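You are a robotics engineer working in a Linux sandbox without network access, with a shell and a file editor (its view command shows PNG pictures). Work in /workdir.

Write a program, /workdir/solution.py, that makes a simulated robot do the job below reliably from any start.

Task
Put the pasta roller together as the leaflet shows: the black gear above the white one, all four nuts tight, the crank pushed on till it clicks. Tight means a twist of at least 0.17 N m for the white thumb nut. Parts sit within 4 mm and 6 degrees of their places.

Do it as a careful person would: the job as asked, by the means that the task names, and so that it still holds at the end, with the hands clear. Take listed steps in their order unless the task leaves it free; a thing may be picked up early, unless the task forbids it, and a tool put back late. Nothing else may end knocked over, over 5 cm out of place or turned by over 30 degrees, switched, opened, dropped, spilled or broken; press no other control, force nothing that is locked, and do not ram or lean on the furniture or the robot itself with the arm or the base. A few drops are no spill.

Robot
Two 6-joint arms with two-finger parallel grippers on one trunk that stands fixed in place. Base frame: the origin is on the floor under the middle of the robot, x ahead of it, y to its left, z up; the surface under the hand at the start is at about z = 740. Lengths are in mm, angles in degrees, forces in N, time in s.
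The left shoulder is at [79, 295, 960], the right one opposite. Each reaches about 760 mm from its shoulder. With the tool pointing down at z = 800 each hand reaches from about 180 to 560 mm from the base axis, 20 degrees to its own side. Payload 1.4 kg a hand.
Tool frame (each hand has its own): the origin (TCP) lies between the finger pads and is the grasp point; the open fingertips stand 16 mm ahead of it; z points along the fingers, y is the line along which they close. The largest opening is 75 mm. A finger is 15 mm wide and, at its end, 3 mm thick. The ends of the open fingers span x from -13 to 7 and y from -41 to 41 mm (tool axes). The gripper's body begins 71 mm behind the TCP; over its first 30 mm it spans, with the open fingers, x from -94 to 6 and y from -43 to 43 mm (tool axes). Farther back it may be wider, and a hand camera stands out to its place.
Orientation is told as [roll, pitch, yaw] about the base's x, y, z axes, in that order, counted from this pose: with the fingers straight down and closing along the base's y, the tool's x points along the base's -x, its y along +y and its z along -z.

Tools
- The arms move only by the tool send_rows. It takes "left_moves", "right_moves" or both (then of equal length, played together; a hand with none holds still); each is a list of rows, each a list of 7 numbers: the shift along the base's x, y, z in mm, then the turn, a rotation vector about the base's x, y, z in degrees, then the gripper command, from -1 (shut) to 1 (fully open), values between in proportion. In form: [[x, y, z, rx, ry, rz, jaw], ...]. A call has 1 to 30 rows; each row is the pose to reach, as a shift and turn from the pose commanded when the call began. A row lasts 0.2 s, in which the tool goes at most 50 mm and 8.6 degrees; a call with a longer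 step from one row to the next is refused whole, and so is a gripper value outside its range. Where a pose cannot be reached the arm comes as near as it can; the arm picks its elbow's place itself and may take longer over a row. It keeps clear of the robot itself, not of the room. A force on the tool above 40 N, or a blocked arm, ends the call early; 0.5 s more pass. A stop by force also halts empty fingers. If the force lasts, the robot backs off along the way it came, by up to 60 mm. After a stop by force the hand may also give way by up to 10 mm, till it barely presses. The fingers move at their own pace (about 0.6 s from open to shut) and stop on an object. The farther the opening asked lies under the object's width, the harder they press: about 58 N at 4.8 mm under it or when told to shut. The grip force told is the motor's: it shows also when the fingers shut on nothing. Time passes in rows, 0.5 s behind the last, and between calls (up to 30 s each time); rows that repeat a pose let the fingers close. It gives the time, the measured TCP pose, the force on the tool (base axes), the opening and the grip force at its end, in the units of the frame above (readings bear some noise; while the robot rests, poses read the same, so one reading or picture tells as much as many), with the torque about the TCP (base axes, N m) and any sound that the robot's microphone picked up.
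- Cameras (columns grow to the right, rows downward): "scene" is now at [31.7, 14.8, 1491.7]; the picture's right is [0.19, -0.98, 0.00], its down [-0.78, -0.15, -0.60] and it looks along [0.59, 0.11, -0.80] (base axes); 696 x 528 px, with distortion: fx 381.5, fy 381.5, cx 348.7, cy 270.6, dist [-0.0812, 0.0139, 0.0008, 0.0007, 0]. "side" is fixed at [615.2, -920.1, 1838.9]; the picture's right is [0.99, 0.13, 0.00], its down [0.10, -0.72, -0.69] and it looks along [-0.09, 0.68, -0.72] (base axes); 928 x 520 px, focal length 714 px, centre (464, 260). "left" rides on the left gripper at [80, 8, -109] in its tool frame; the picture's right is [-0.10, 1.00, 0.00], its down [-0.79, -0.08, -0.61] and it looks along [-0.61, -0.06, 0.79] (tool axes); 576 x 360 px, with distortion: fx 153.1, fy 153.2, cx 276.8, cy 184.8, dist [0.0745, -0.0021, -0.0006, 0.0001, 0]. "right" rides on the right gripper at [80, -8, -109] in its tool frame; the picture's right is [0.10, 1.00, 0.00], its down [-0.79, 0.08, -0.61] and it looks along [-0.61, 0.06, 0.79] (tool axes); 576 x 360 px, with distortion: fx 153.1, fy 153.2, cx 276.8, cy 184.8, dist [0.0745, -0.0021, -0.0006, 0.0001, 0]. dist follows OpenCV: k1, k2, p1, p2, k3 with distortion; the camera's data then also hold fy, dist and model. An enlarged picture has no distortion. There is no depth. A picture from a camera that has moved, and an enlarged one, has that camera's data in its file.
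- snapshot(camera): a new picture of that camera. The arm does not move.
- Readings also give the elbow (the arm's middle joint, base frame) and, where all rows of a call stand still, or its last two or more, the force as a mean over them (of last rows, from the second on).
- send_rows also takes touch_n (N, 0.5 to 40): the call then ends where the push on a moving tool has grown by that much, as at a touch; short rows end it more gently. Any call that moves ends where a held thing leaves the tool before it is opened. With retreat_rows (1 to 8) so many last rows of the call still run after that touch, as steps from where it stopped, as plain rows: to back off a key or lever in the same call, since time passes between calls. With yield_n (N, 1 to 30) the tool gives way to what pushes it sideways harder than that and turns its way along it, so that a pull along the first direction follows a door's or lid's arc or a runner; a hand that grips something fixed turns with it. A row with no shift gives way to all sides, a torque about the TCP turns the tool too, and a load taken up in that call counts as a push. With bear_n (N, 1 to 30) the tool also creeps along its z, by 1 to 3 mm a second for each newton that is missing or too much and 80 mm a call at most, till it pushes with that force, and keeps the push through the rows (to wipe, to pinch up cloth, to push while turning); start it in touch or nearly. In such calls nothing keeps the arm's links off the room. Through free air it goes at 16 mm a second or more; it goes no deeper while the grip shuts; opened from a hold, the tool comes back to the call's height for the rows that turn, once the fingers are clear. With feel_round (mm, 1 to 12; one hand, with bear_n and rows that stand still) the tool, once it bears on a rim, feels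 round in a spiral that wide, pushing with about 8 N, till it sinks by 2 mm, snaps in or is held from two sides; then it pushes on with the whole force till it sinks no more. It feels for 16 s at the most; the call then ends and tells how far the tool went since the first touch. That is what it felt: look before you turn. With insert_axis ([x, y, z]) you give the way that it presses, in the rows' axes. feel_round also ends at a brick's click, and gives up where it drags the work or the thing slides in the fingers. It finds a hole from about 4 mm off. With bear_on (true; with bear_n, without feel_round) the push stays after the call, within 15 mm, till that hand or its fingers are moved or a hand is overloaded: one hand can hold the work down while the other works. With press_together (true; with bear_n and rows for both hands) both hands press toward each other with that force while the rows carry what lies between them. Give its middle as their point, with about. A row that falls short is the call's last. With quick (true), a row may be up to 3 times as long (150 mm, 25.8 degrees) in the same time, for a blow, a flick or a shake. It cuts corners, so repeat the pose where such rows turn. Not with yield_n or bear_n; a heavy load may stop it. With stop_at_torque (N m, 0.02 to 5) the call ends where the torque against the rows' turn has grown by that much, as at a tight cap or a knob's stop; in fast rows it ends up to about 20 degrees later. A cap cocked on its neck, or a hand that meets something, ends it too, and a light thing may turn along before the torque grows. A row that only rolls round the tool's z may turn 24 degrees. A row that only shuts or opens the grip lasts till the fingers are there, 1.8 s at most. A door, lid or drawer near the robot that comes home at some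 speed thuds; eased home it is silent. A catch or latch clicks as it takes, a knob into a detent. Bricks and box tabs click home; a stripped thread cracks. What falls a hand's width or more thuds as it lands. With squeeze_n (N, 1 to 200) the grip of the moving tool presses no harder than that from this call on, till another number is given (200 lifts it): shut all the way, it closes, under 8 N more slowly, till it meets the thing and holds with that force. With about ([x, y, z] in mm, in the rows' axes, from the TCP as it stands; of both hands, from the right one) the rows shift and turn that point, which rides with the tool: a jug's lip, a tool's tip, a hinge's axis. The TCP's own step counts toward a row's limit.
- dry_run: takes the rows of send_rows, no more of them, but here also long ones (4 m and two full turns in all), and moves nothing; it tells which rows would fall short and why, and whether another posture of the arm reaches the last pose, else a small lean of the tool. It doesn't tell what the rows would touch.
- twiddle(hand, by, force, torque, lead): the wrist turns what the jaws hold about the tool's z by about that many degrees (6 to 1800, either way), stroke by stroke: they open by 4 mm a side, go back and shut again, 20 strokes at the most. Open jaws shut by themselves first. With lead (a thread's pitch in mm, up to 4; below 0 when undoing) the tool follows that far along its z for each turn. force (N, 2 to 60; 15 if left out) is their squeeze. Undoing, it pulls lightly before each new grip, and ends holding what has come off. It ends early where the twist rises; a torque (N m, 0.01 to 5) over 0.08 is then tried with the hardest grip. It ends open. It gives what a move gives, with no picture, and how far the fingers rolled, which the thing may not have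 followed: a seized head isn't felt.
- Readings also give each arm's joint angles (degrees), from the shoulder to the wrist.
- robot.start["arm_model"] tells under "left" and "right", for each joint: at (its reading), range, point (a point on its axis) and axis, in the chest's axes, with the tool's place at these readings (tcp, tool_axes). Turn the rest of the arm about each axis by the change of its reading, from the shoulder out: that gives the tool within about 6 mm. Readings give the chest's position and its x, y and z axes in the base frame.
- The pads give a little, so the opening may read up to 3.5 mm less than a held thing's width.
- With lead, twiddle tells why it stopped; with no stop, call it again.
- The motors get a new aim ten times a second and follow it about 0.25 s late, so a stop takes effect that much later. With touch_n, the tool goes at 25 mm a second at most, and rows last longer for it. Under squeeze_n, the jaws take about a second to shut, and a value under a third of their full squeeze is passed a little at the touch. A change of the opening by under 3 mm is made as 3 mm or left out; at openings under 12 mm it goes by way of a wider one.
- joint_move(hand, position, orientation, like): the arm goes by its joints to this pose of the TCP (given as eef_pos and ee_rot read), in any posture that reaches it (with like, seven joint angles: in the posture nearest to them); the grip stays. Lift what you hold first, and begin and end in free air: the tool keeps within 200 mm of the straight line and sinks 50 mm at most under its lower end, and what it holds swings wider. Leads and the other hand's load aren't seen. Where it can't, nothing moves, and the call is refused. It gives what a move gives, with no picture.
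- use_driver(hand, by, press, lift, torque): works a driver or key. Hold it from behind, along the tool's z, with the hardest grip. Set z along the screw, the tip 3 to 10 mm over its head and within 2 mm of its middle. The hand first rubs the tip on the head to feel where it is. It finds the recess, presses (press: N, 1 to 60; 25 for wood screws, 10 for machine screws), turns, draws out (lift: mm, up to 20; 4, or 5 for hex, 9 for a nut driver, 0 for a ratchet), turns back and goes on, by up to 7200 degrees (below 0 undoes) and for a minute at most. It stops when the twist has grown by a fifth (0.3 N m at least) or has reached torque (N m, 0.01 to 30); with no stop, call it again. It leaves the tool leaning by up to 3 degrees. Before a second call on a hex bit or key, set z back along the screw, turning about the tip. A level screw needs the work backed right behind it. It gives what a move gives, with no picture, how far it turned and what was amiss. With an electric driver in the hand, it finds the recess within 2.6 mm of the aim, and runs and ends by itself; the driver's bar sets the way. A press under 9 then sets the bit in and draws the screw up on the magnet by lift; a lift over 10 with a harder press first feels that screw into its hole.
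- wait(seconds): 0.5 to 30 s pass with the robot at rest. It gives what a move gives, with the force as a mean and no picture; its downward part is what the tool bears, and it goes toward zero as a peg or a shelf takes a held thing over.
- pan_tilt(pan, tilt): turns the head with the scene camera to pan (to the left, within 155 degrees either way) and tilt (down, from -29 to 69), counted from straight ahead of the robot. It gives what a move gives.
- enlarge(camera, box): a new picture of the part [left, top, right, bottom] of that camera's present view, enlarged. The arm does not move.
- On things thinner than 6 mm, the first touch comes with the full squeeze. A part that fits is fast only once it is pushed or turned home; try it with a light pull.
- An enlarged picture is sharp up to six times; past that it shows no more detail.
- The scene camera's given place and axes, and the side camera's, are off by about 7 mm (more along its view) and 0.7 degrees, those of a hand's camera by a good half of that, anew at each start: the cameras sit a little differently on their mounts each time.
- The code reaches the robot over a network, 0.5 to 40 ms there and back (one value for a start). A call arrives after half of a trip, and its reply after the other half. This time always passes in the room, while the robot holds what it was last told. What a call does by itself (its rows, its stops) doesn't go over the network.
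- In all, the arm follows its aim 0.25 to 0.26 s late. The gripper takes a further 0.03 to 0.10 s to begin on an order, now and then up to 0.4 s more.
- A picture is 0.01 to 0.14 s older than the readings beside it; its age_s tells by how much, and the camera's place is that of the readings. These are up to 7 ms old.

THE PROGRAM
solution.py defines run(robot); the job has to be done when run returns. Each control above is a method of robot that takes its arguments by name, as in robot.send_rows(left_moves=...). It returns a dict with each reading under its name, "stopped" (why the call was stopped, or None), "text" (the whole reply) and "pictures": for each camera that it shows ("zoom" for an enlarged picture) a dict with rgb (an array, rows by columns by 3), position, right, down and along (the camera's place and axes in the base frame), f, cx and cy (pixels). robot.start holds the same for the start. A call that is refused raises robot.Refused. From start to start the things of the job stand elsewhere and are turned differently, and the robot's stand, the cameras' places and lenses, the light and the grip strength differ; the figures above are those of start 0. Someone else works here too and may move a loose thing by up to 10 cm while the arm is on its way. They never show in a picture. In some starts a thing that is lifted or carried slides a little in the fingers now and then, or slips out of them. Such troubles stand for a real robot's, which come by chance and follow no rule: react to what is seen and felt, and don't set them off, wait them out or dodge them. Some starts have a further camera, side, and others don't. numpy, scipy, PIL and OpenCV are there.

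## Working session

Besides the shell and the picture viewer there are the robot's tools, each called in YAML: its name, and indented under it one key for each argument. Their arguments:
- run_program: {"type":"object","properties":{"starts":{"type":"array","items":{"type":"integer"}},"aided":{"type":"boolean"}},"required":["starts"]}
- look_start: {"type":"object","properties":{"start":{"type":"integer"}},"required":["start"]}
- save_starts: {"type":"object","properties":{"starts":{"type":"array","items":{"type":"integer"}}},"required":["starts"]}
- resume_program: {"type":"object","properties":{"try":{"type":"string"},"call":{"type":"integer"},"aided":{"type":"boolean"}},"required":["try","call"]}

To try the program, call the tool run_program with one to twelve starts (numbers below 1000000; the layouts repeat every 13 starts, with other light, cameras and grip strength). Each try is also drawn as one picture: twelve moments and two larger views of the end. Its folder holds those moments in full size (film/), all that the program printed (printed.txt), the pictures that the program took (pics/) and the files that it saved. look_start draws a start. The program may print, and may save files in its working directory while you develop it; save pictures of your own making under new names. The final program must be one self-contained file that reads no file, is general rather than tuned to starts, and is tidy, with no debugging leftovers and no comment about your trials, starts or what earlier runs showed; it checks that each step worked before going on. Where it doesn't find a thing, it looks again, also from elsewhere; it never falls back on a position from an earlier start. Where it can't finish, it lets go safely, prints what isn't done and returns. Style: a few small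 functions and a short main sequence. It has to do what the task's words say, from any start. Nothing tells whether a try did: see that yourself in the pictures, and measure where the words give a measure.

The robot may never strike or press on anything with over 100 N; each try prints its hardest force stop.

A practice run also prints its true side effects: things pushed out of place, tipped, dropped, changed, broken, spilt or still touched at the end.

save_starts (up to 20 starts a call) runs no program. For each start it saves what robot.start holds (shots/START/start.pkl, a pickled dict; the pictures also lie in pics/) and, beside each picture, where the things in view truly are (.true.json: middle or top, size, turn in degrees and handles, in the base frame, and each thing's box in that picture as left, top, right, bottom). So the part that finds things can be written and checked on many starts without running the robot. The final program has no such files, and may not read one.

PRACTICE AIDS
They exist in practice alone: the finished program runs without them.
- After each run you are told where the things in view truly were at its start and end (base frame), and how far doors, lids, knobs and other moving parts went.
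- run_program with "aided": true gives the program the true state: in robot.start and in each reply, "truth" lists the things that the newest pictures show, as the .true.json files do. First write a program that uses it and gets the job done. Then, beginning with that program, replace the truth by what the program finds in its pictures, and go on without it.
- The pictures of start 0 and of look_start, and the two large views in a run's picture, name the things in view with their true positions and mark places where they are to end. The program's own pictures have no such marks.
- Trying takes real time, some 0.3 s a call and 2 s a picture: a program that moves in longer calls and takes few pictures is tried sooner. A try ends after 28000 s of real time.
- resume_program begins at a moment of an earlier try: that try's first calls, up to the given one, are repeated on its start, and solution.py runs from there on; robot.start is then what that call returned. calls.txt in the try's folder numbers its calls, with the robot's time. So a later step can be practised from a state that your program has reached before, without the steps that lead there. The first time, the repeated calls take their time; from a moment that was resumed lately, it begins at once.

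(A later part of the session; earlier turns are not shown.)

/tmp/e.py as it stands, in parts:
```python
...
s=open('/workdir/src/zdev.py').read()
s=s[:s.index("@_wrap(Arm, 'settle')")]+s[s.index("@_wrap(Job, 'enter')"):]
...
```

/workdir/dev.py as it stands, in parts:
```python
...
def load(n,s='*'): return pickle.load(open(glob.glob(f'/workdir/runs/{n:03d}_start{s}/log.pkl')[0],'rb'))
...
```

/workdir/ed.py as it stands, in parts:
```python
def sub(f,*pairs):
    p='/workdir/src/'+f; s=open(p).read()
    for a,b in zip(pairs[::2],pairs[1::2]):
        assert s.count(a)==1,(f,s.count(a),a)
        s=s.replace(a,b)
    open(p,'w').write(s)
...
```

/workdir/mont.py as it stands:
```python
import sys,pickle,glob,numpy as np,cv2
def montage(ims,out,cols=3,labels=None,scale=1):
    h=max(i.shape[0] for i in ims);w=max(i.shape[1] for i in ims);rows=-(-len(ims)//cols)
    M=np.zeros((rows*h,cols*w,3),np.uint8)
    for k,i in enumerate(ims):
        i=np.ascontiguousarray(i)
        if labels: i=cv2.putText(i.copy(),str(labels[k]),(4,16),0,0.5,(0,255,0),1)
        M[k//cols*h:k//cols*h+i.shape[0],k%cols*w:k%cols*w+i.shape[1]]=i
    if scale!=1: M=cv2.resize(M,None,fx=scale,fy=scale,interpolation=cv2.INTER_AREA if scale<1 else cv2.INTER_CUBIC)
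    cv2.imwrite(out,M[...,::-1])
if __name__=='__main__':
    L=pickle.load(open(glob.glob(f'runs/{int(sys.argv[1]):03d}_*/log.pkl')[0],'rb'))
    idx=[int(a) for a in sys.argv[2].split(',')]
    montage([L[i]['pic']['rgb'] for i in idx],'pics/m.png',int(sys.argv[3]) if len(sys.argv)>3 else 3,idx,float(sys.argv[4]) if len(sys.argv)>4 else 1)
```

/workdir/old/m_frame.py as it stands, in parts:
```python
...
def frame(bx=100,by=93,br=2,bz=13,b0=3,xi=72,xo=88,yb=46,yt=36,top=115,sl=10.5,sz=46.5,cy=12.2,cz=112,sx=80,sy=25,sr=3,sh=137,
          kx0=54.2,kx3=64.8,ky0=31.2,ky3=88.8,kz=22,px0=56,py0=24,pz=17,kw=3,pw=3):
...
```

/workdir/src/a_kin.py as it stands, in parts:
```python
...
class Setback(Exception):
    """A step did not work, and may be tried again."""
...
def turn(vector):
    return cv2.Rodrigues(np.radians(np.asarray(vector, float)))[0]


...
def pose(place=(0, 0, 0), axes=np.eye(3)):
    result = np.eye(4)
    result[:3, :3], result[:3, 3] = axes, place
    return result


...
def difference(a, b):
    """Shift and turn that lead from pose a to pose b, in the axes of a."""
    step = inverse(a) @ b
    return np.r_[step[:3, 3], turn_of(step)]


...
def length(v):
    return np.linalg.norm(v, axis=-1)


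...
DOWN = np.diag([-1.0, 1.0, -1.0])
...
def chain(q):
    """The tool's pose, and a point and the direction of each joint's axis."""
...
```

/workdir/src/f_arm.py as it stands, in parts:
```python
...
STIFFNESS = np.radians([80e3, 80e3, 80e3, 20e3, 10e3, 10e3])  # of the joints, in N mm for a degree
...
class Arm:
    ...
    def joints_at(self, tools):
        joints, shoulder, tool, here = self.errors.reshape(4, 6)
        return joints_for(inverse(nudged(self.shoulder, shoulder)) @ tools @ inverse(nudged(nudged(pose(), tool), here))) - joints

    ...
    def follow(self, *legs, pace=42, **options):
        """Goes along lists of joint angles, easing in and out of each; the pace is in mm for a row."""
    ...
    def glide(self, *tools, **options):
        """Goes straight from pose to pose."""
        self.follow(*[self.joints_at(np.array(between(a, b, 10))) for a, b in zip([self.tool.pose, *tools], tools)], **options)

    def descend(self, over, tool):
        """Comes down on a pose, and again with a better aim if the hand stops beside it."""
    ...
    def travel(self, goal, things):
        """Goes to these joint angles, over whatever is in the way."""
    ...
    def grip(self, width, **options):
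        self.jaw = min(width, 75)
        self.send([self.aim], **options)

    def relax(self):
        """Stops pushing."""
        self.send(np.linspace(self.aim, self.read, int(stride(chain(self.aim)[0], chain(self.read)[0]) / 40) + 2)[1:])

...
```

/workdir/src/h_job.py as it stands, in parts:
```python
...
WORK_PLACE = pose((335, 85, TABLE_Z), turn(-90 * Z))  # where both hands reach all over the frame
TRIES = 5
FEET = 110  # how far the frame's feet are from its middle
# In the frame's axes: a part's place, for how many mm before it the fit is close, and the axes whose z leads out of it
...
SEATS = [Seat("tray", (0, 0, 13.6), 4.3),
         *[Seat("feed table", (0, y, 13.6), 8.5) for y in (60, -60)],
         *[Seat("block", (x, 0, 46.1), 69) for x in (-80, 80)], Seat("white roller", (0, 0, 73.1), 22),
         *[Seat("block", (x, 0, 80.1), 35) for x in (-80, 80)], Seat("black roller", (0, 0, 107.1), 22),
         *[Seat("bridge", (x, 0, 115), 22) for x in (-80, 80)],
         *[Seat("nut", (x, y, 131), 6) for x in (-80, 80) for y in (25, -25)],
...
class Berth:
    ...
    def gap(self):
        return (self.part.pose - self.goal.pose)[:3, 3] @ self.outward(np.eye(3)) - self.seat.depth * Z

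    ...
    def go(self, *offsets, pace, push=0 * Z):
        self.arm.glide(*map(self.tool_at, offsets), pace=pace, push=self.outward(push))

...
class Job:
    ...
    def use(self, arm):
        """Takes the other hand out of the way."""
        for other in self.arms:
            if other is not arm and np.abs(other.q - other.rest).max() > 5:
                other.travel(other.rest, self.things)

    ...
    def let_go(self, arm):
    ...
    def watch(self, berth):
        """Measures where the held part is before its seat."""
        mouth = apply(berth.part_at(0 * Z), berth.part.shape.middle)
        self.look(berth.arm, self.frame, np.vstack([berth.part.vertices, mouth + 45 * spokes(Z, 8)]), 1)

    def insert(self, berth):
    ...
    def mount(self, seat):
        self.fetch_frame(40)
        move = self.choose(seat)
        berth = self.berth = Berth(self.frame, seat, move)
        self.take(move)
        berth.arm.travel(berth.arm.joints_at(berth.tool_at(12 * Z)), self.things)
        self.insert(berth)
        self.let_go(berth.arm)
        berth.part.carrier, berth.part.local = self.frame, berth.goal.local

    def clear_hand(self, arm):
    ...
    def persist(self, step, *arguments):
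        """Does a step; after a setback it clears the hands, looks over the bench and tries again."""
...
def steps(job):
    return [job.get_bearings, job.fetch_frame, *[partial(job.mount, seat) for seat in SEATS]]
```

```bash
cd /workdir && cat src/g_plan.py src/zdev.py src/zexp.py build.py ed.py lg
```

```text
# ---------------------------------------------------------------- choosing how to take a part

TIP = 16  # how far the fingertips stand ahead of the grasp point
LEANS = range(-30, 31, 6)
SPOTS = [np.array([x, y, TABLE_Z]) for x, y in [(310, -320), (310, -210), (290, -100), (320, 300), (320, 400), (310, 500)]]
Grip = namedtuple("Grip", "tool width cost")  # with the tool's pose in the part's axes
Move = namedtuple("Move", "part arm grip goal cost")


def tilt_of(tools):
    return np.degrees(np.arccos(np.clip(-tools[..., 2, 2], -1, 1)))


def opening(width, taking):
    return min(width + (14 + 0.2 * width if taking else 6), 75)


def grips(part, pinches, leans=(0,), most_tilt=52):
    """The ways to take a part from above, with the fingertips clear of what it lies on."""
    floor, top, found = part.vertices[:, 2].min() + 1.5, part.vertices[:, 2].max() - 4, []
    for (rank, (middle, axis, width)), way, roll in product(enumerate(pinches), SIGNS, range(-174, 181, 6)):
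        ahead = turn(roll * axis) @ unit(np.cross(axis, np.cross(axis, Z + 1e-6 * X)))
        square = pose(middle, np.c_[np.cross(way * axis, ahead), way * axis, ahead])
        for lean in leans if tilt_of(part.pose @ square) < most_tilt else ():
            tool = square @ turned(lean * X)
            at = part.pose @ tool
            spread, shut = (apply(at, list(product((-3, 7), (-half, half), [TIP])))[:, 2] for half in (width / 2 + 8, width / 2))
            least, most = max((spread.min() - floor) / at[2, 2], 0), (shut.max() - top) / at[2, 2]
            found += [Grip(tool @ pose(-back * Z), width, 0.5 * tilt_of(at) + rank + 2 * abs(lean) + 0.4 * back)
                      for back in np.arange(least, min(max(least, 12) + 0.1, most), 4) if tilt_of(at) < most_tilt]
    return found


def reach_cost(arm, tools):
    """How awkward these poses are for an arm; infinite where it can't reach them."""
    q = arm.joints_at(tools)
    spare = np.minimum(q - JOINT_RANGE[0], JOINT_RANGE[1] - q) - [0, 0, 7, 1, 1, 2]
    cost = np.maximum(1 - spare / [10, 10, 25, 5, 10, 8], 0) @ [10, 10, 16, 8, 10, 8]
    return np.where(spare.min(-1) < 0, np.inf, cost)


def move_costs(arms, at, ways, goals, entry):
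    """For each arm, goal and grip, how awkward it is to bring a part from this pose down into the goal."""
    tools = np.array([grip.tool for grip in ways])
    takes, puts = at @ tools, np.array(goals)[:, None] @ tools
    plain = [grip.cost for grip in ways] + 0.7 * tilt_of(puts)
    ends = np.array([takes, takes @ pose(-30 * Z)]), np.array([puts, pose(entry + 15 * unit(entry)) @ puts])
    return np.array([plain + sum(reach_cost(arm, end).max(0) for end in ends) for arm in arms])


def best_move(arms, part, ways, goals, things, entry=Z):
    """The least awkward way to bring a part to one of the goals, with room for the hand; None if there is none."""
    if not (ways and goals):
        return None
    costs, best, least = move_costs(arms, part.pose, ways, goals, entry), None, np.inf
    others = FURNITURE + [thing for thing in things if thing is not part]

    @lru_cache(None)
    def room(k, goal=None):
        at = part.pose if goal is None else goals[goal]
        hand = hand_bodies(Body(None, at @ ways[k].tool), opening(ways[k].width, goal is None))
        return min(clearance(hand, others), clearance(hand[2:], [Body(part.shape, at)]))

    for index in np.argsort(costs, axis=None)[:3000]:
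        arm, goal, k = np.unravel_index(index, costs.shape)
        if costs.flat[index] >= least:
            break
        if room(k) > 0.8 and room(k, goal) > 0.8:
            cost = costs.flat[index] + 1.5 * max(5 - room(k), 5 - room(k, goal), 0)
            if cost < least:
                best, least = Move(part, arms[arm], ways[k], goals[goal], cost), cost
    return best


def direct_move(arms, part, goals, things, entry):
    """The way to take a part straight to its place, if there is one."""
    ways = grips(part, KINDS[part.name].pinches, most_tilt=3 if part.name == "nut" else 52)
    return best_move(arms, part, ways, goals, things, entry)


def handier_move(arms, part, goals, things, entry):
    """The best way to set a part down on a free spot from where it can be taken straight to its place."""
    kind, others, moves = KINDS[part.name], [thing for thing in things if thing is not part], []
    ways, period = grips(part, kind.pinches, LEANS), max(kind.rests[UPRIGHT], 30)
    for spot, spin in product(SPOTS, range(0, period, 30)):
        twins = [pose(spot) @ stance(part.shape, UPRIGHT, angle) for angle in range(spin, 360, period)]
        stand = Body(part.shape, twins[0], name=part.name)
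        if clearance([stand], others) > 15 and (onward := direct_move(arms, stand, goals, others, entry)):
            moves.append((onward.cost, twins))
    best, least = None, np.inf
    for onward, twins in sorted(moves, key=lambda move: move[0]):
        if onward < least and (move := best_move(arms, part, ways, twins, things)) and onward + move.cost < least:
            best, least = move, onward + move.cost
    return best


def rake_pose(arm, part):
    """The tool's pose with the fingertips behind a part, and the direction in which they stand from it."""
    outward = max([*part.pose[:3, :3].T, *-part.pose[:3, :3].T], key=lambda axis: axis[:2] @ (part.middle - arm.shoulder[:3, 3])[:2])
    sideways, depth, height = np.cross(Z, outward), np.ptp(part.vertices @ outward), np.ptp(part.vertices[:, 2])
    for tilt in range(10, 51, 4):
        axes = turn(-tilt * sideways) @ np.c_[-outward, sideways, -Z]
        tips = part.middle + (depth / 2 + height * np.tan(np.radians(tilt)) + 5) * outward + (1.5 - height / 2) * Z
        tool = pose(tips, axes) @ pose((-7, 0, -TIP))
        if reach_cost(arm, tool) < 8:
            return tool, outward
    raise Setback(f"the {part.name} is out of reach")


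# ================================================================ dev harness
import pickle as _pk, json as _js, os as _os, time as _tm, traceback as _tb, re as _re
np.set_printoptions(precision=2, suppress=True, linewidth=220)
_F = open('log.txt', 'w'); _S = dict(calls=0, t=0, n=0, truth=None)
_os.makedirs('v', exist_ok=True)
def log(*a): print('%d %.0fs' % (_S['calls'], _S['t']), *a, file=_F, flush=True)
class _Robot:
    def __init__(s, r): s._r = r; s.start = r.start; s.Refused = r.Refused
    def __getattr__(s, n):
        f = getattr(s._r, n)
        def g(**k):
            try: r = f(**k)
            except s._r.Refused as e:
                log('REFUSED', n, str(e)[:300]); raise
            _S['calls'] += 1; _S['t'] = r.get('time_s', _S['t'])
            if r.get('truth'): _S['truth'] = r['truth']
            extra = [l for l in r['text'].split('\n') if l.strip() and not _re.match(r'(left|right)(_| joints allow)|time_s|chest|head pan|stops so far', l)]
            if extra and n not in ('enlarge', 'snapshot'): log('TEXT', n, ' | '.join(extra)[:400])
            return r
        return g
_SH = [k.shape for k in KINDS.values()] + FINGERS + [PALM, MOTOR, CAMERA_MOUNT] + [b.shape for b in FURNITURE]
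class _P(_pk.Pickler):
    def persistent_id(s, o):
        if isinstance(o, _Robot): return 'robot'
        if isinstance(o, Shape) and o in _SH: return _SH.index(o)
        if isinstance(o, type) and globals().get(o.__name__) is o and o.__name__ in ('Job', 'Arm', 'Bench', 'Body', 'View', 'Grip', 'Move', 'Shape', 'Berth', 'Seat'): return o.__name__
def _load(path, robot):
    class U(_pk.Unpickler):
        def persistent_load(s, i): return robot if i == 'robot' else _SH[i] if isinstance(i, int) else globals()[i]
    return U(open(path, 'rb')).load()
def _wrap(cls, name):
    def deco(f):
        old = getattr(cls, name) if cls else globals()[name]
        new = lambda *a, **k: f(old, *a, **k)
        setattr(cls, name, new) if cls else globals().__setitem__(name, new)
    return deco
def _draw(fit):
    v = fit.views[0]
    if not hasattr(v, '_im'):
        _S['n'] += 1; v._n = _S['calls']; v._im = v.image.astype(np.uint8)
    for o in fit.outlines:
        for p, k in zip(o.pixels(), o.match(1.0)[1]):
            cv2.circle(v._im, tuple(np.round(p * 16).astype(int)), 6, (0, 255, 0) if k > 0.4 else (255, 0, 255), -1, cv2.LINE_AA, 4)
    cv2.imwrite('v/%d.jpg' % v._n, v._im[..., ::-1])
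@_wrap(Fit, 'seek')
def _(old, s, *a):
    cam = s.views[0].camera.name
    if cam != 'scene' and _CFG.get('fits'):
        _P(open('v/%d_%s.pkl' % (_S['calls'], s.seen[0].name.split(' ')[-1]), 'wb')).dump((s.views, s.seen, s.others, s.loose, s.stiffness))
    t = _tm.process_time(); r = old(s, *a)
    if cam != 'scene':
        _draw(s); log('  fit', cam, s.seen[0].name, 'f%.0f score %.2f/%.2f' % (s.views[0].f, s.score(s.seen[0]), s.score()), *[difference(p, b.local) for p, b in zip(s.priors, s.loose)], 'cpu %.1f' % (_tm.process_time() - t))
    return r
@_wrap(Arm, 'play')
def _(old, s, stops, *a, **k):
    q0 = s.q; r = old(s, stops, *a, **k); T = s.tool_at(stops[-1])
    log('  go', s.name[0], len(stops), T[:3, 3].round(0), 'err', (s.tool.pose - T)[:3, 3].round(1), 'dq', s.q - stops[-1], 'sd', s.sides.round(0), 'w', s.width, 'F', np.round(s.reply[s.name + '_contact_force']))
    _MOV.append((s.name, q0, np.array(stops), s.q, s.sides, s.aim, s.held and s.held.name, k.get('push', a[0] if a else None), s.read, np.r_[s.reply[s.name + '_contact_force'], s.reply[s.name + '_moment']]))
    return r
@_wrap(Arm, 'grip')
def _(old, s, w, **k):
    old(s, w, **k); log('  grip', s.name[0], round(w, 1), s.width, s.reply[s.name + '_finger_force'])
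@_wrap(Job, 'take')
def _(old, s, m):
    part = m.part
    log(' plan', part.name, part.middle.round(0), m and (m.arm.name, m.grip.width, m.grip.tool[:3, 3], m.grip.tool[:3, 2], 'q', m.arm.joints_at(part.pose @ m.grip.tool).round(), 'to', m.goal[:3, 3].round(0), m.arm.joints_at(m.goal @ m.grip.tool).round()), 'cost %.0f' % m.cost, 'cpu %.0f' % _tm.process_time())
    old(s, m)
@_wrap(Bench, 'find')
def _(old, s, name, *a, **k):
    r = old(s, name, *a, **k); log(' found', name, *[np.r_[b.middle, turn_of(b.pose)].round(0) for b in r]); return r
@_wrap(Setback, '__init__')
def _(old, s, *a):
    log('SETBACK', *a); Exception.__init__(s, *a)
_MOV = []
def run(robot):
    global _CFG
    _CFG = _js.loads(_CONFIG); robot = _Robot(robot); first = 0
    start = _re.search(r'start(\d+)', _os.getcwd()).group(1)
    if 'from' in _CFG:
        run_no, first = _CFG['from'].get(start) if isinstance(_CFG['from'], dict) else _CFG['from']
        job, _S['calls'] = _load('/workdir/runs/%03d_start%s/ck%d.pkl' % (run_no, start, first), robot)
    else:
        job = Job(robot)
    try:
        for k in _CFG.get('steps', {}).get(start) or range(first, min(len(steps(job)), _CFG.get('to', 99))):
            log('STEP', k)
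            try:
                globals()[k](job) if isinstance(k, str) else job.persist(steps(job)[k]) if _CFG.get('persist') else steps(job)[k]()
            except Setback:
                if not _CFG.get('skip'): raise
                for a in job.arms: job.clear_hand(a)
            if not isinstance(k, str):
                _P(open('ck%d.pkl' % (k + 1), 'wb')).dump((job, _S['calls'])); log('CK', k + 1)
    except Exception:
        log(_tb.format_exc()); print(_tb.format_exc()[-300:])
    finally:
        _pk.dump(_MOV, open('mov.pkl', 'wb'))
@_wrap(Job, 'insert')
def _(old, s, b):
    _S['b'] = b; old(s, b)
def _gap(s, w='GAP'):
    b = _S.get('b')
    if b and (s is None or s.held is b.part):
        log('    ' + w, b.gap() + (w != 'GAP') * b.seat.depth * Z, turn_of(b.part.pose @ inverse(b.goal.pose)) @ b.outward(np.eye(3)))
@_wrap(Arm, 'play')
def _(old, s, *a, **k):
    old(s, *a, **k); _gap(s)
@_wrap(Job, 'look')
def _(old, s, arm, *a, **k):
    old(s, arm, *a, **k); _gap(arm)
def _nut_on(job, k):
    b = job.bring(SEATS[k]); arm = b.arm
    while arm.joints_at(b.tool_at(0 * Z))[5] < 75: b.goal.local = b.goal.local @ turned(15 * Z)
    arm.glide(b.tool_at(12 * Z))
    try: job.enter(b)
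    except Setback: pass
    b.go(-5 * Z, pace=2, push=-5 * Z); job.look(arm, job.frame, b.part.vertices, 1)
    return b
def _height(job, b):
    arm = b.arm; view = arm.see(np.vstack([b.part.vertices + 15 * way for way in (X + Y, -X - Y, X - Y, Y - X)]))
    arm.locate(view, [job.frame, *[t for t in job.things if t.carrier is job.frame]], {b.part: leeway([.5, .5, 2, .5, .5, .5])})
    Fit([view], [b.part], {b.part: leeway([.3, .3, 3, .5, .5, .5])}, arm.bodies()[:3]).seek(); _gap(None, 'SITS')
def nutA(job, k=11, lead=1.5):
    b = _nut_on(job, k); arm = b.arm; arm.held = None; b.part.put_on(job.frame)
    for by in (360, 720, 1440, 1800):
        r = arm.robot.twiddle(hand=arm.name, by=by, lead=lead, torque=0.25); arm.note(r); arm.jaw = arm.width; arm.take_up()
        log('TW', r['stopped'], arm.q, arm.width, r[arm.name + '_moment'], apply(inverse(b.goal.pose), arm.tool.pose[:3, 3]), [k for k in r if not k.startswith(('left', 'right'))])
        _height(job, b)
        if b.gap()[2] < -11.3: break
    arm.glide(pose(30 * Z) @ arm.tool.pose)
def nutB(job, k=12):
    b = _nut_on(job, k); arm = b.arm; arm.held = None; b.part.put_on(job.frame)
    def at(a, z): return job.frame.pose @ pose(b.seat.place) @ pose(z * Z, turn(a * Z) @ DOWN) @ pose(-1 * X)
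    A = np.arange(-180, 180, 5); Q = arm.joints_at(np.array([at(a, 20) for a in A])); hi = A[np.abs(Q[:, 5] - 100).argmin()]
    z = apply(inverse(b.goal.pose), arm.tool.pose[:3, 3])[2]; done = 0
    arm.grip(0, squeeze_n=15)
    for n in range(24):
        arm.follow(arm.joints_at(np.array([at(hi - a, z - a / 150) for a in range(20, 201, 10)])), pace=110, quick=True, push=-2 * Z)
        log('MOM', arm.reply[arm.name + '_moment'], arm.aim - arm.read)
        arm.grip(33); z = 21
        arm.follow(arm.joints_at(np.array([at(hi - a, z) for a in range(190, -1, -10)])), pace=130, quick=True)
        if n % 2 == 0 or b.gap()[2] < -9: _height(job, b)
        done += b.gap()[2] < -11.3
        if done > 2: break
        arm.grip(0)
    arm.glide(pose(30 * Z) @ arm.tool.pose, squeeze_n=200)
def crank(job):
    b = job.bring(SEATS[-1]); job.enter(b)
    for f in (4, 8, 12, 16, 20):
        b.go(-20 * Z, pace=5, push=-f * Z); t = b.arm.reply['text']; job.look(b.arm, job.frame, b.part.vertices, 2)
        if 'click' in t: break
    job.let_go(b.arm, job.frame); job.inspect(b)
import sys,glob,os
src=''.join(open(f).read() for f in sorted(glob.glob('/workdir/src/[a-y]_*.py')))
if len(sys.argv)>1:
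    src+='\n_CONFIG=%r\n'%sys.argv[1]+open('/workdir/src/zdev.py').read()
    if os.path.exists('/workdir/src/zexp.py'): src+=open('/workdir/src/zexp.py').read()
compile(src,'s','exec'); open('/workdir/solution.py','w').write(src); print(src.count('\n'),'lines')
def sub(f,*pairs):
    p='/workdir/src/'+f; s=open(p).read()
    for a,b in zip(pairs[::2],pairs[1::2]):
        assert s.count(a)==1,(f,s.count(a),a)
        s=s.replace(a,b)
    open(p,'w').write(s)
def fn(f,name,new):
    """replace a def (function or method) by name"""
    import re
    p='/workdir/src/'+f; s=open(p).read()
    m=list(re.finditer(r'^( *)def '+name+r'\(',s,re.M)); assert len(m)==1,(name,len(m)); m=m[0]
    n=len(m.group(1)); e=re.compile(r'\n\n+ {0,%d}\S'%n).search(s,m.end()); end=e.start() if e else len(s.rstrip('\n'))
    open(p,'w').write(s[:m.start()]+new.strip('\n')+s[end:] if new else s[:m.start()].rstrip('\n')+s[end:])
#!/bin/bash
# lg run start from to [grep -v pattern]
f=runs/$(printf %03d $1)_start$2/log.txt
awk -v a=$3 -v b=$4 '$1+0>=a && $1+0<=b' $f | sed -e 's/array//g' -e 's/ sd \[[^]]*\]//' -e 's/ cpu [0-9.]*//' -e 's/  */ /g' -e 's/\[ /[/g' -e 's/\. / /g' -e 's/\.\]/]/g' -e 's/[(),]//g' -e 's/ \]/]/g' | grep -v -E "${5:-zzzz}" | sed -E "s/ dq \[[^]]*\]/${DQ:-}/" | cut -c1-${W:-170}
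```

```bash
cd /workdir && ls runs | tail -12; for s in runs/014_*; do echo $s; grep -n "STEP" $s/log.txt | tr '\n' ' '; echo; done; grep -l "STEP crank" runs/*/log.txt
```

```text
011_start1
011_start6
011_start9
012_start0
012_start1
012_start6
012_start9
013_start0
014_start2
014_start3
014_start4
014_start5
runs/014_start2
5:10 10s STEP 0 31:43 51s STEP 1 63:68 98s STEP 2 121:98 152s STEP 3 129:101 158s STEP 4 137:104 161s STEP 5 
runs/014_start3
5:10 9s STEP 0 30:33 46s STEP 1 141:151 231s STEP 2 198:194 309s STEP 3 205:198 316s STEP 4 211:201 319s STEP 5 244:230 363s STEP 6 273:251 394s STEP 7 293:267 420s STEP 8 329:299 476s STEP 9 343:312 498s STEP 10 365:330 528s STEP 11 720:354 621s STEP 12 739:369 645s STEP crank 
runs/014_start4
5:10 9s STEP 0 30:33 45s STEP 1 135:145 204s STEP 2 192:186 276s STEP 11 227:217 323s STEP nutA 
runs/014_start5
5:10 9s STEP 0 30:33 45s STEP 1 59:56 87s STEP 11 67:59 92s STEP nutB 433:229 383s STEP nutA 
runs/014_start3/log.txt
```

```bash
cd /workdir && ./lg 14 3 369 999 | cut -c1-200 | head -70; ./lg 14 5 59 229 | grep -E "MOM|SITS" | head -40
```

```text
369 645s fit left frame f296 score 0.82/0.72 [-0.74 0.93 0.05 0.34 -0.28 0.04] [0.19 0.6 -0.35 0.88 -0.44 -0.21]
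369 645s SITS [-1.09 -1.47 -1.89] [0.28 0.12 -0.07]
369 645s CK 13
369 645s STEP crank
369 645s plan crank [623 -241 759] 'right' 7 [20.5  19.47 7.85] [0  0.5  -0.87] 'q' [9. 55. 75. 17. -6. -3] 'to' [350. -11. 847] [39. 40. 81. 55. -1. -34]
370 648s go l 14 [214 461 1008] err [-2.8 1.8 -1.5] w 23.9 F [2 2 1]
371 652s go r 12 [590 -225 806] err [-3.1 -0.1 -3.6] w 22.0 F [-4 -0 1]
373 652s fit right crank f478 score 0.77/0.77 [1.85 1.67 -2.83 0.13 0.14 0.11] [-0.62 -3.45 -0.02 -0 0 0.86]
374 655s go r 8 [610 -225 767] err [0.4 0.1 0.1] w 22.0 F [-7 -1 0]
375 656s grip r 0 6.2 54.6
376 660s go r 17 [371 -63 842] err [-0.7 0.7 -2.5] w 6.2 F [1 -0 1]
378 661s fit right frame f445 score 0.59/0.53 [-0.17 0.13 2.13 -0.25 -0.37 -0.09] [0.11 -0.12 0 -0 -0 -0.18]
378 661s fit right crank f445 score 0.85/0.85 [-0.06 0.53 -0.63 0.71 0.72 0.39]
378 661s GAP [6.75 0.58 11.9] [-0.4 1.03 0.68]
379 664s go r 11 [370 -48 845] err [-1 -1.6 -3.5] w 6.2 F [-3 -3 -0]
379 664s GAP [3.29 -0.97 -0.22] [-0.17 -0.35 -0.34]
380 666s go r 6 [371 -49 846] err [-1.6 2.8 0.2] w 6.2 F [0 -4 -4]
380 666s GAP [-1.91 -1.26 -3.67] [-0.06 0.2 -0.34]
381 668s go r 7 [371 -30 845] err [-1.6 -14.8 1.6] w 6.2 F [-2 -9 1]
381 668s GAP [-1.15 -1.43 -4.89] [-0.8 -2.58 -0.83]
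383 668s fit right frame f452 score 0.66/0.60 [-0.04 -0.38 0.28 0.24 -0.01 0.02] [-1.59 -0.18 0 -0 0 0.07]
383 668s fit right crank f452 score 0.86/0.86 [0.07 -0.07 -0.05 0 -0.1 0.14]
383 668s GAP [-0.8 -1.42 -2.85] [-0.89 -2.83 -0.82]
384 671s go r 7 [371 -29 845] err [-1.4 -15.2 1.8] w 6.2 F [-0 -12 1]
384 671s GAP [-1.12 -1.27 -4.56] [-0.89 -3.07 -1.1]
386 672s fit right frame f452 score 0.63/0.61 [0.1 -0.3 0.1 0.09 -0.02 0] [-1.46 0.45 0 -0 0 0.05]
386 672s fit right crank f452 score 0.86/0.86 [0.09 -0.04 -0.1 -0.02 -0.21 0.22]
386 672s GAP [-0.95 -2 -2.8] [-1.14 -3.24 -1.11]
387 674s go r 7 [371 -27 845] err [-1.6 -15.6 1.8] w 6.2 F [5 -13 1]
387 674s GAP [-1.14 -1.6 -4.04] [-1.14 -3.12 -1.1]
389 675s fit right frame f452 score 0.59/0.59 [0.08 -0.18 0.07 0.13 0.04 0] [-1.05 0.41 0 0 0.01 0.08]
389 675s fit right crank f452 score 0.85/0.85 [0.04 -0 -0.12 -0.01 -0.21 0.14]
389 675s GAP [-0.98 -2.3 -2.8] [-1.28 -3.36 -1.15]
390 677s go r 7 [372 -26 845] err [-2.2 -15.5 2.7] w 6.2 F [7 -13 -1]
390 677s GAP [-1.93 -2.25 -4.12] [-1.28 -3.17 -0.99]
392 678s fit right frame f452 score 0.57/0.59 [0.03 -0.17 0.35 0.1 0.07 -0.01] [-1.22 0.29 0.01 0.01 0.01 -0]
392 678s fit right crank f452 score 0.87/0.87 [0.1 -0.12 -0.06 -0.05 -0.31 0.15]
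392 678s GAP [-1.61 -2.68 -2.63] [-1.57 -3.46 -1.12]
393 681s TEXT send_rows stops so far: 1 | stopped in row 8 right hand: the arm was blocked; the commanded pose is now the measured one
394 681s TEXT joint_move stops so far: 1
394 681s SETBACK stopped in row 8 right hand: the arm was blocked; the commanded pose is now the measured one
395 682s TEXT send_rows stops so far: 1
395 682s go r 3 [367 -52 867] err [-1 -0.2 -2.6] w 6.2 F [1 -0 -2]
395 682s GAP [-18.56 -6.37 8.34] [-2.64 -6.35 -1.49]
396 687s TEXT send_rows stops so far: 1
396 687s go r 20 [279 -454 792] err [1.9 -2.2 5.5] w 6.2 F [2 -1 8]
396 687s GAP [44.92 -61.85 404.23] [41.76 2.25 -2.42]
397 688s TEXT send_rows stops so far: 1
398 689s TEXT send_rows heard: thud thud | stops so far: 1
398 689s grip r 13.2 13.3 0.0
399 691s TEXT send_rows heard: thud thud | stops so far: 1
399 691s go r 5 [282 -458 834] err [-0.6 0.4 -0.8] w 13.3 F [1 2 -3]
93 157s MOM [0.15 -0.2 0.08] [-0.2 -0.27 1.04 0.29 0.17 -0.66]
97 162s SITS [1.27 0.01 6.55] [0.08 -1.76 0.75]
99 166s MOM [0.09 -0.06 0.08] [0.11 0.07 0.77 0.28 0.88 -0.79]
103 175s MOM [0.09 -0.11 0.09] [-0.09 -0.32 0.98 0.07 0.64 -0.61]
107 180s SITS [1.13 0.28 5.49] [0.3 -1.63 0.75]
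109 185s MOM [0.16 -0.13 0.1] [-0.01 -0.1 1.02 -0.05 0.92 -0.59]
113 193s MOM [0.07 -0.13 0.06] [0.06 -0.45 1.07 -0.05 0.14 -1.13]
117 198s SITS [1.03 0.31 4.13] [0.19 -1.64 0.75]
119 202s MOM [0.08 -0.13 0.1] [-0.05 -0.23 1.12 -0.25 0.53 -0.63]
123 211s MOM [0.07 -0.06 0.07] [-0.1 -0.1 0.73 0.25 0.43 -0.52]
127 216s SITS [1.51 0.38 3.73] [0.64 -1.15 0.76]
129 221s MOM [0.17 -0.15 0.03] [0.11 -0 0.83 0.06 0.33 -0.77]
133 230s MOM [0.05 -0.02 0.05] [-0.1 -0.27 0.75 0.21 0.13 -0.5]
137 234s SITS [1.63 0.36 2.96] [0.58 -0.95 0.76]
139 239s MOM [0.15 -0.16 0.05] [-0.08 -0.27 0.96 -0.08 0.68 -0.76]
143 244s SITS [1.57 0.45 2.35] [0.9 -0.65 0.77]
145 249s MOM [0.02 -0.15 0.21] [-0.28 -0.35 1 0.06 0.03 -1.63]
149 254s SITS [1.39 0.39 1.59] [0.92 -0.6 0.77]
151 259s MOM [0.15 -0.09 0.17] [-0.3 -0.53 0.83 0.22 -0.22 -1.37]
155 263s SITS [1.23 0.31 1.34] [0.97 -0.56 0.77]
157 268s MOM [0.1 -0.09 0.17] [-0.32 -0.2 0.49 0.58 -0.26 -1.17]
161 273s SITS [1.09 0.3 1.22] [1.01 -0.48 0.77]
163 278s MOM [0.16 -0.1 0.16] [-0.28 -0.29 0.65 0.37 -0.29 -1.14]
167 283s SITS [1.1 0.37 1.27] [1.06 -0.26 0.77]
169 288s MOM [0.14 -0.1 0.13] [-0.45 -0.48 0.75 0.34 -0.19 -1.11]
173 292s SITS [1.11 0.31 1.29] [1.05 -0.15 0.77]
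175 298s MOM [0.09 -0.13 0.14] [-0.53 -0.55 1.07 -0.02 0.02 -1.08]
179 302s SITS [1.09 0.35 1.34] [0.99 -0.04 0.77]
181 307s MOM [0.14 -0.12 0.14] [-0.41 -0.75 1.05 0.05 -0.13 -1.24]
185 312s SITS [1.16 0.33 1.45] [1 0.1 0.77]
187 317s MOM [0.08 -0.11 0.15] [-0.4 -0.52 0.78 0.34 -0.19 -0.86]
191 322s SITS [0.96 0.37 1.2] [1 0.16 0.77]
193 327s MOM [0.16 -0.08 0.14] [-0.15 -0.5 0.77 0.32 -0.37 -1.28]
197 332s SITS [0.89 0.37 1.13] [1.06 0.15 0.77]
199 337s MOM [0.07 -0.07 0.13] [-0.48 -0.21 0.56 0.57 -0.07 -0.93]
203 341s SITS [1.02 0.3 1.28] [1.08 0.2 0.77]
205 346s MOM [0.11 -0.08 0.16] [-0.38 -0.34 0.65 0.4 -0.17 -0.88]
209 351s SITS [0.97 0.29 1.2] [1.14 0.22 0.77]
211 356s MOM [0.1 -0.08 0.13] [-0.64 -0.67 0.94 0.09 -1.8 -1.08]
215 361s SITS [0.99 0.41 1.3] [1.16 0.12 0.77]
```

```bash
cd /workdir && cat vm.py ck.py; ls runs/014_start3/pics | tail -12; ls pics | head -80
```

```text
import sys,glob,cv2
from mont import montage
# vm.py run start:call,call start:call ... [cols]
ims=[];L=[];cols=3;sc=1
for a in sys.argv[2:]:
    if a[0]=='x': sc=float(a[1:]); continue
    if ':' not in a: cols=int(a); continue
    s,c=a.split(':'); d='runs/%03d_start%s/v/'%(int(sys.argv[1]),s)
    al=sorted(int(f.split('/')[-1][:-4]) for f in glob.glob(d+'*.jpg'))
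    for k in (al if not c else c.split(',')):
        k=int(k); k=al[k] if k<0 else min(al,key=lambda x:abs(x-k))
        ims.append(cv2.imread(d+'%d.jpg'%k)[...,::-1]); L.append(f'{s}:{k}')
montage(ims,'pics/m.png',cols,L,sc)
from dev import *
import dev
_SH = [k.shape for k in KINDS.values()] + FINGERS + [PALM, MOTOR, CAMERA_MOUNT] + [b.shape for b in FURNITURE]
def unp(path, robot=None):
    class U(pickle.Unpickler):
        def persistent_load(s, i): return robot if i == 'robot' else _SH[i] if isinstance(i, int) else getattr(dev,i)
    return U(open(path, 'rb')).load()
def pic(path):
    d=json.load(open(path+'.json')); d['rgb']=cv2.imread(path+'.png')[...,::-1]; return d
def fitof(path):
    views,seen,others,loose,st=unp(path); C=np.linalg.inv(st)
    return Fit(views,seen,{b:C[6*i:6*i+6,6*i:6*i+6] for i,b in enumerate(loose)},others[len(seen):])
def crop(view,body,outs=(),scale=3,b=12):
    p=view.project(body.vertices); lo=np.maximum(p.min(0)-b,0).astype(int); hi=(p.max(0)+b).astype(int)
    return draw(view,outs,scale)[lo[1]*scale:hi[1]*scale,lo[0]*scale:hi[0]*scale]
def side(ims,path='pics/m.png'):
    h=max(i.shape[0] for i in ims); cv2.imwrite(path,np.hstack([np.pad(i,((0,h-i.shape[0]),(0,4),(0,0))) for i in ims])[...,::-1])
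420_zoom.json
420_zoom.png
425_zoom.json
425_zoom.png
430_zoom.json
430_zoom.png
433_zoom.json
433_zoom.png
436_zoom.json
436_zoom.png
439_zoom.json
439_zoom.png
all.png
m.png
m1.png
m2.png
```

```bash
cd /workdir && python - <<'E'
import cv2,glob
from mont import montage
ims=[cv2.imread('runs/014_start3/pics/%d_zoom.png'%k)[...,::-1] for k in (420,425,430,439)]
montage(ims,'pics/m.png',2,['a','b','c','d'],1.6)
E
```

```text
(no output)
```

View /workdir/pics/m.png

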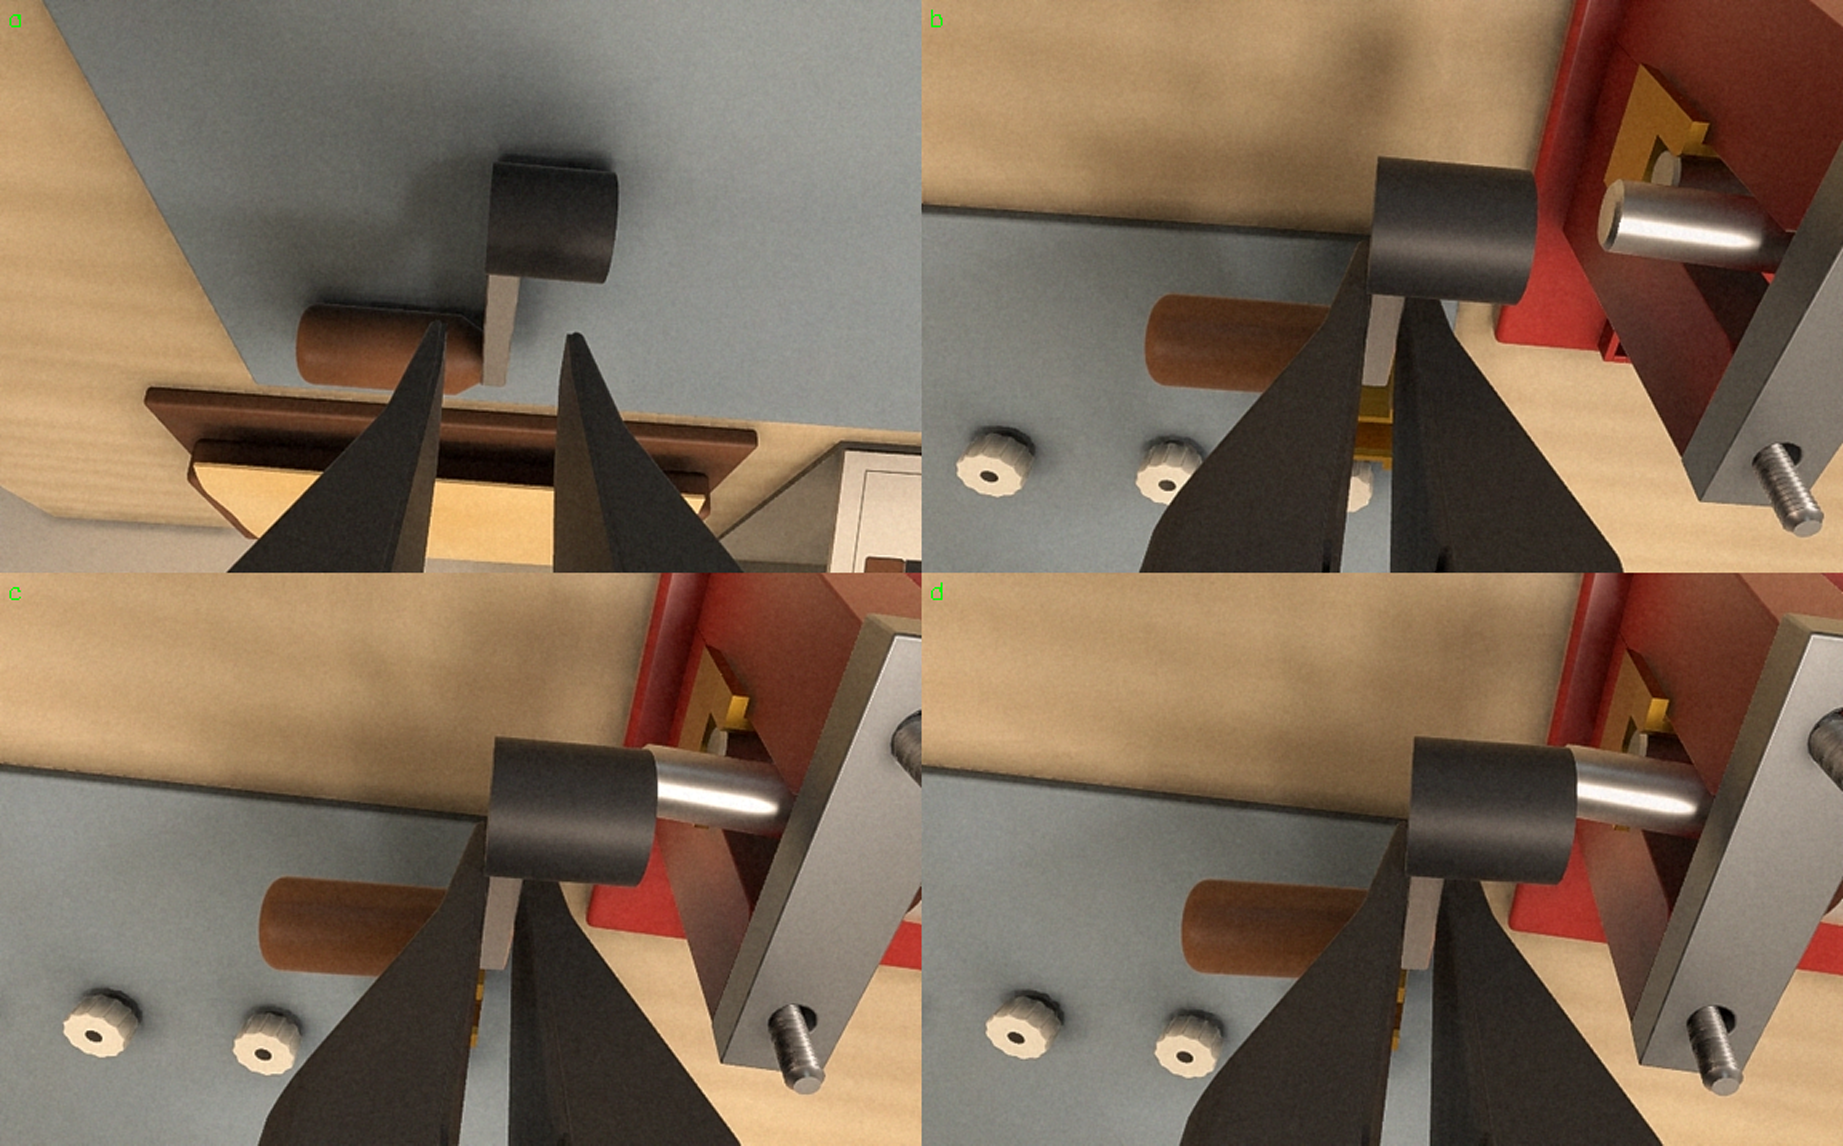

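```bash
cd /workdir && cat dev.py | head -30; python - <<'E'
from dev import *
M=pickle.load(open('runs/014_start3/mov.pkl','rb'))
for m in M[-10:-3]:
    q,aim=m[3],m[5]
    tool,pts,ax=chain(q)
    J=np.c_[np.cross(ax,tool[:3,3]-pts),ax]
    tau=(aim-q)*STIFFNESS
    print(m[0],m[7],'q',q.round(0),'d',(aim-q).round(1),'W',(np.linalg.solve(J,tau)*[1,1,1,.001,.001,.001]).round(1),'dev',(chain(aim)[0]-tool)[:3,3].round(0), length(difference(tool,chain(aim)[0])[3:]).round())
E
grep -h "blocked" runs/0*/log.txt | cut -c1-150 | head
```

```text
import pickle,glob,time,json,os,sys
for f in sorted(glob.glob('/workdir/src/[a-y]_*.py')): exec(compile(open(f).read(),f,'exec'))
from mont import montage
np.set_printoptions(precision=2,suppress=True,linewidth=170)
def rd(r,h): return pose(r[h+'_eef_pos'], Rotation.from_euler('xyz',r[h+'_ee_rot'],degrees=True).as_matrix()@DOWN)
def load(n,s='*'): return pickle.load(open(glob.glob(f'/workdir/runs/{n:03d}_start{s}/log.pkl')[0],'rb'))
def draw(view,outs,scale=1):
    im=cv2.resize(view.image.astype(np.uint8),None,fx=scale,fy=scale,interpolation=cv2.INTER_CUBIC)
    for o in outs:
        if o.view is not view or not len(o.points): continue
        o.search(4); g,w=o.match(1.0)
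        for p,k in zip(o.pixels(),w):
            cv2.circle(im,tuple(np.round(((p+0.5)*scale-0.5)*16).astype(int)),int(10*max(1,scale*.8)),(0,255,0) if k>0.4 else (255,0,255),-1,cv2.LINE_AA,4)
    return im
def truth_bodies(things):
    out=[]
    for t in things:
        n=t['name']; c=np.array(t['centre']); y=t['yaw']
        k=[k for k,w in (('frame','frame'),('tray','tray'),('feed table','feed'),('block','block'),('white roller','white-g'),('black roller','black-g'),('bridge','bridge'),('nut','nut'),('crank','crank')) if w in n][0]
        if 'roller' in k: T=pose(c,turn((y-90)*Z))@pose([5 if k[0]=='w' else -4,0,0])
        else: T=pose([c[0],c[1],t['foot_top_z'][0]],turn(y*Z))
        out.append(Body(KINDS[k].shape,T,name=k))
    return out
def start_truth(s):
    T={}
    for f in glob.glob(f'/workdir/shots/{s%13}/pics/*.true.json'):
        for t in json.load(open(f))['things']: T[(t['name'],tuple(t['centre']))]=t
    return truth_bodies(T.values())
right None q [ 35.  37.  88.  52.  -0. -30.] d [ 0.2  0.4  0.7 -0.4  0.2 -0.4] W [-4.1 -1.7 -3.   0.6 -1.  -0.1] dev [-4.  0. -5.] 1.0
right [0. 0. 0.] q [ 37.  40.  83.  56.  -1. -32.] d [ 0.4  0.7 -0.8  0.6 -0.2 -0.6] W [ 8.1  8.   1.5 -2.   2.1  0.2] dev [-1.  2. -1.] 1.0
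right [0.56 4.99 1.44] q [ 37.  39.  82.  57.  -0. -33.] d [ 0.7 -1.9 -1.  -2.1  3.4 -1.4] W [-4.   0.6  3.6  1.  -1.2 -0.2] dev [ 5. 24. 17.] 6.0
right [0.11 4.   0.  ] q [ 38.  42.  79.  60.  -2. -33.] d [ 1.9  1.  -1.2 -3.6  4.1 -2.9] W [ 6.6 14.4 -2.2 -1.7  1.4  0. ] dev [-2. 34. -2.] 6.0
right [0.2 8.  0. ] q [ 38.  42.  77.  61.  -2. -33.] d [ 2.7  0.3 -0.9 -6.9  8.  -3.9] W [-3.3 10.3 -5.5  0.6 -1.1 -0.2] dev [-3. 56.  3.] 11.0
right [ 0.29 12.    0.  ] q [ 38.  42.  77.  61.  -2. -33.] d [ 3.5 -0.6 -0.9 -8.7 11.  -5.2] W [-11.    7.9  -6.1   2.2  -3.   -0.4] dev [-7. 73. 13.] 15.0
right [ 0.37 16.    0.01] q [ 38.  42.  77.  61.  -2. -33.] d [  4.3  -2.   -1.5 -10.5  14.   -6.2] W [-15.4   7.7  -4.4   3.2  -4.2  -0.5] dev [-9. 92. 29.] 20.0
62 88s TEXT send_rows stops so far: 1 | stopped in row 18 (left hand): the arm was blocked; the commanded pose is now the measured one
63 89s SETBACK stopped in row 18 (left hand): the arm was blocked; the commanded pose is now the measured one
393 681s TEXT send_rows stops so far: 1 | stopped in row 8 (right hand): the arm was blocked; the commanded pose is now the measured one
394 681s SETBACK stopped in row 8 (right hand): the arm was blocked; the commanded pose is now the measured one
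50 76s TEXT send_rows stops so far: 1 | stopped in row 21 (left hand): the arm was blocked; the commanded pose is now the measured one
51 77s SETBACK stopped in row 21 (left hand): the arm was blocked; the commanded pose is now the measured one
```

```bash
cd /workdir && rm src/zexp.py && python - <<'E'
from ed import *
sub('h_job.py','''        self.insert(berth)
        self.let_go(berth.arm)
        berth.part.carrier, berth.part.local = self.frame, berth.goal.local
''','''        berth.arm.heard = ""
        self.insert(berth)
        if seat.name == "crank":
            self.push_on(berth)
        self.let_go(berth.arm)
        berth.part.carrier, berth.part.local = self.frame, berth.goal.local

    def push_on(self, berth):
        """Pushes the crank on, harder and harder, till it clicks."""
        for force in range(6, 19, 2):
            if "click" in berth.arm.heard:
                return
            berth.go((berth.gap()[2] - 4) * Z, pace=1, push=-force * Z)
            self.watch(berth)

    def tighten(self, berth):
        """Screws a nut down, stroke by stroke, till the twist shows that it is tight."""
        arm, nut = berth.arm, berth.part
        circle = np.array([pose(berth.seat.place + 14.5 * Z, turn(-spin * Z) @ DOWN) @ pose(-X) for spin in range(0, 360, 10)])
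        first = np.abs(arm.joints_at(self.frame.pose @ circle)[:, 5] - 103).argmin()
        stroke = np.roll(circle, -first, axis=0)[:22]
        self.use(arm)
        arm.jaw = 35
        arm.travel(arm.joints_at(self.frame.pose @ pose(30 * Z) @ stroke[0]), self.things)
        self.watch(berth)
        arm.descend(self.frame.pose @ pose(22 * Z) @ stroke[0], self.frame.pose @ stroke[0])
        for count in range(20):
            if count % 3 == 0:
                self.watch(berth)
            arm.grip(0)
            if not 19 < arm.width < 27:
                raise Setback("the fingers missed the nut")
            arm.follow(arm.joints_at(self.frame.pose @ stroke[1:]), pace=110, quick=True, push=-2 * Z)
            twist = arm.reply[arm.name + "_moment"][2]
            arm.relax()
            arm.grip(35)
            if twist > TIGHT:
                nut.local = pose(-THREAD * Z) @ berth.goal.local
                self.watch(berth)
                return arm.glide(pose(25 * Z) @ arm.tool.pose, pace=25)
            arm.follow(arm.joints_at(self.frame.pose @ stroke[-2::-1]), pace=130, quick=True)
        raise Setback("the nut does not get tight")

    def assemble(self, seat):
        self.persist(self.mount, seat)
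        if seat.name == "nut":
            self.persist(self.tighten, self.berth)
''','''TRIES = 5
''','''TRIES = 3
TIGHT = 0.3  # N m as the wrist reads them: the twist that the nuts need, and the wrist's own friction on top
THREAD = 6  # how far a nut goes down from where its thread takes
''','''    return [job.get_bearings, job.fetch_frame, *[partial(job.mount, seat) for seat in SEATS]]''',
'''    return [job.get_bearings, partial(job.persist, job.fetch_frame), *[partial(job.assemble, seat) for seat in SEATS]]''')
sub('zdev.py',"job.persist(steps(job)[k]) if _CFG.get('persist') else steps(job)[k]()","steps(job)[k]()",
"np.round(s.reply[s.name + '_contact_force']))","np.round(s.reply[s.name + '_contact_force']), 'M', s.reply[s.name + '_moment'][2])")
sub('g_plan.py',"moves.append((onward.cost, twins))","moves.append((onward.cost + length(spot - part.middle) / 25, twins))")
E
python build.py '{"fits":1,"skip":1}'
```

```text
1507 lines
```

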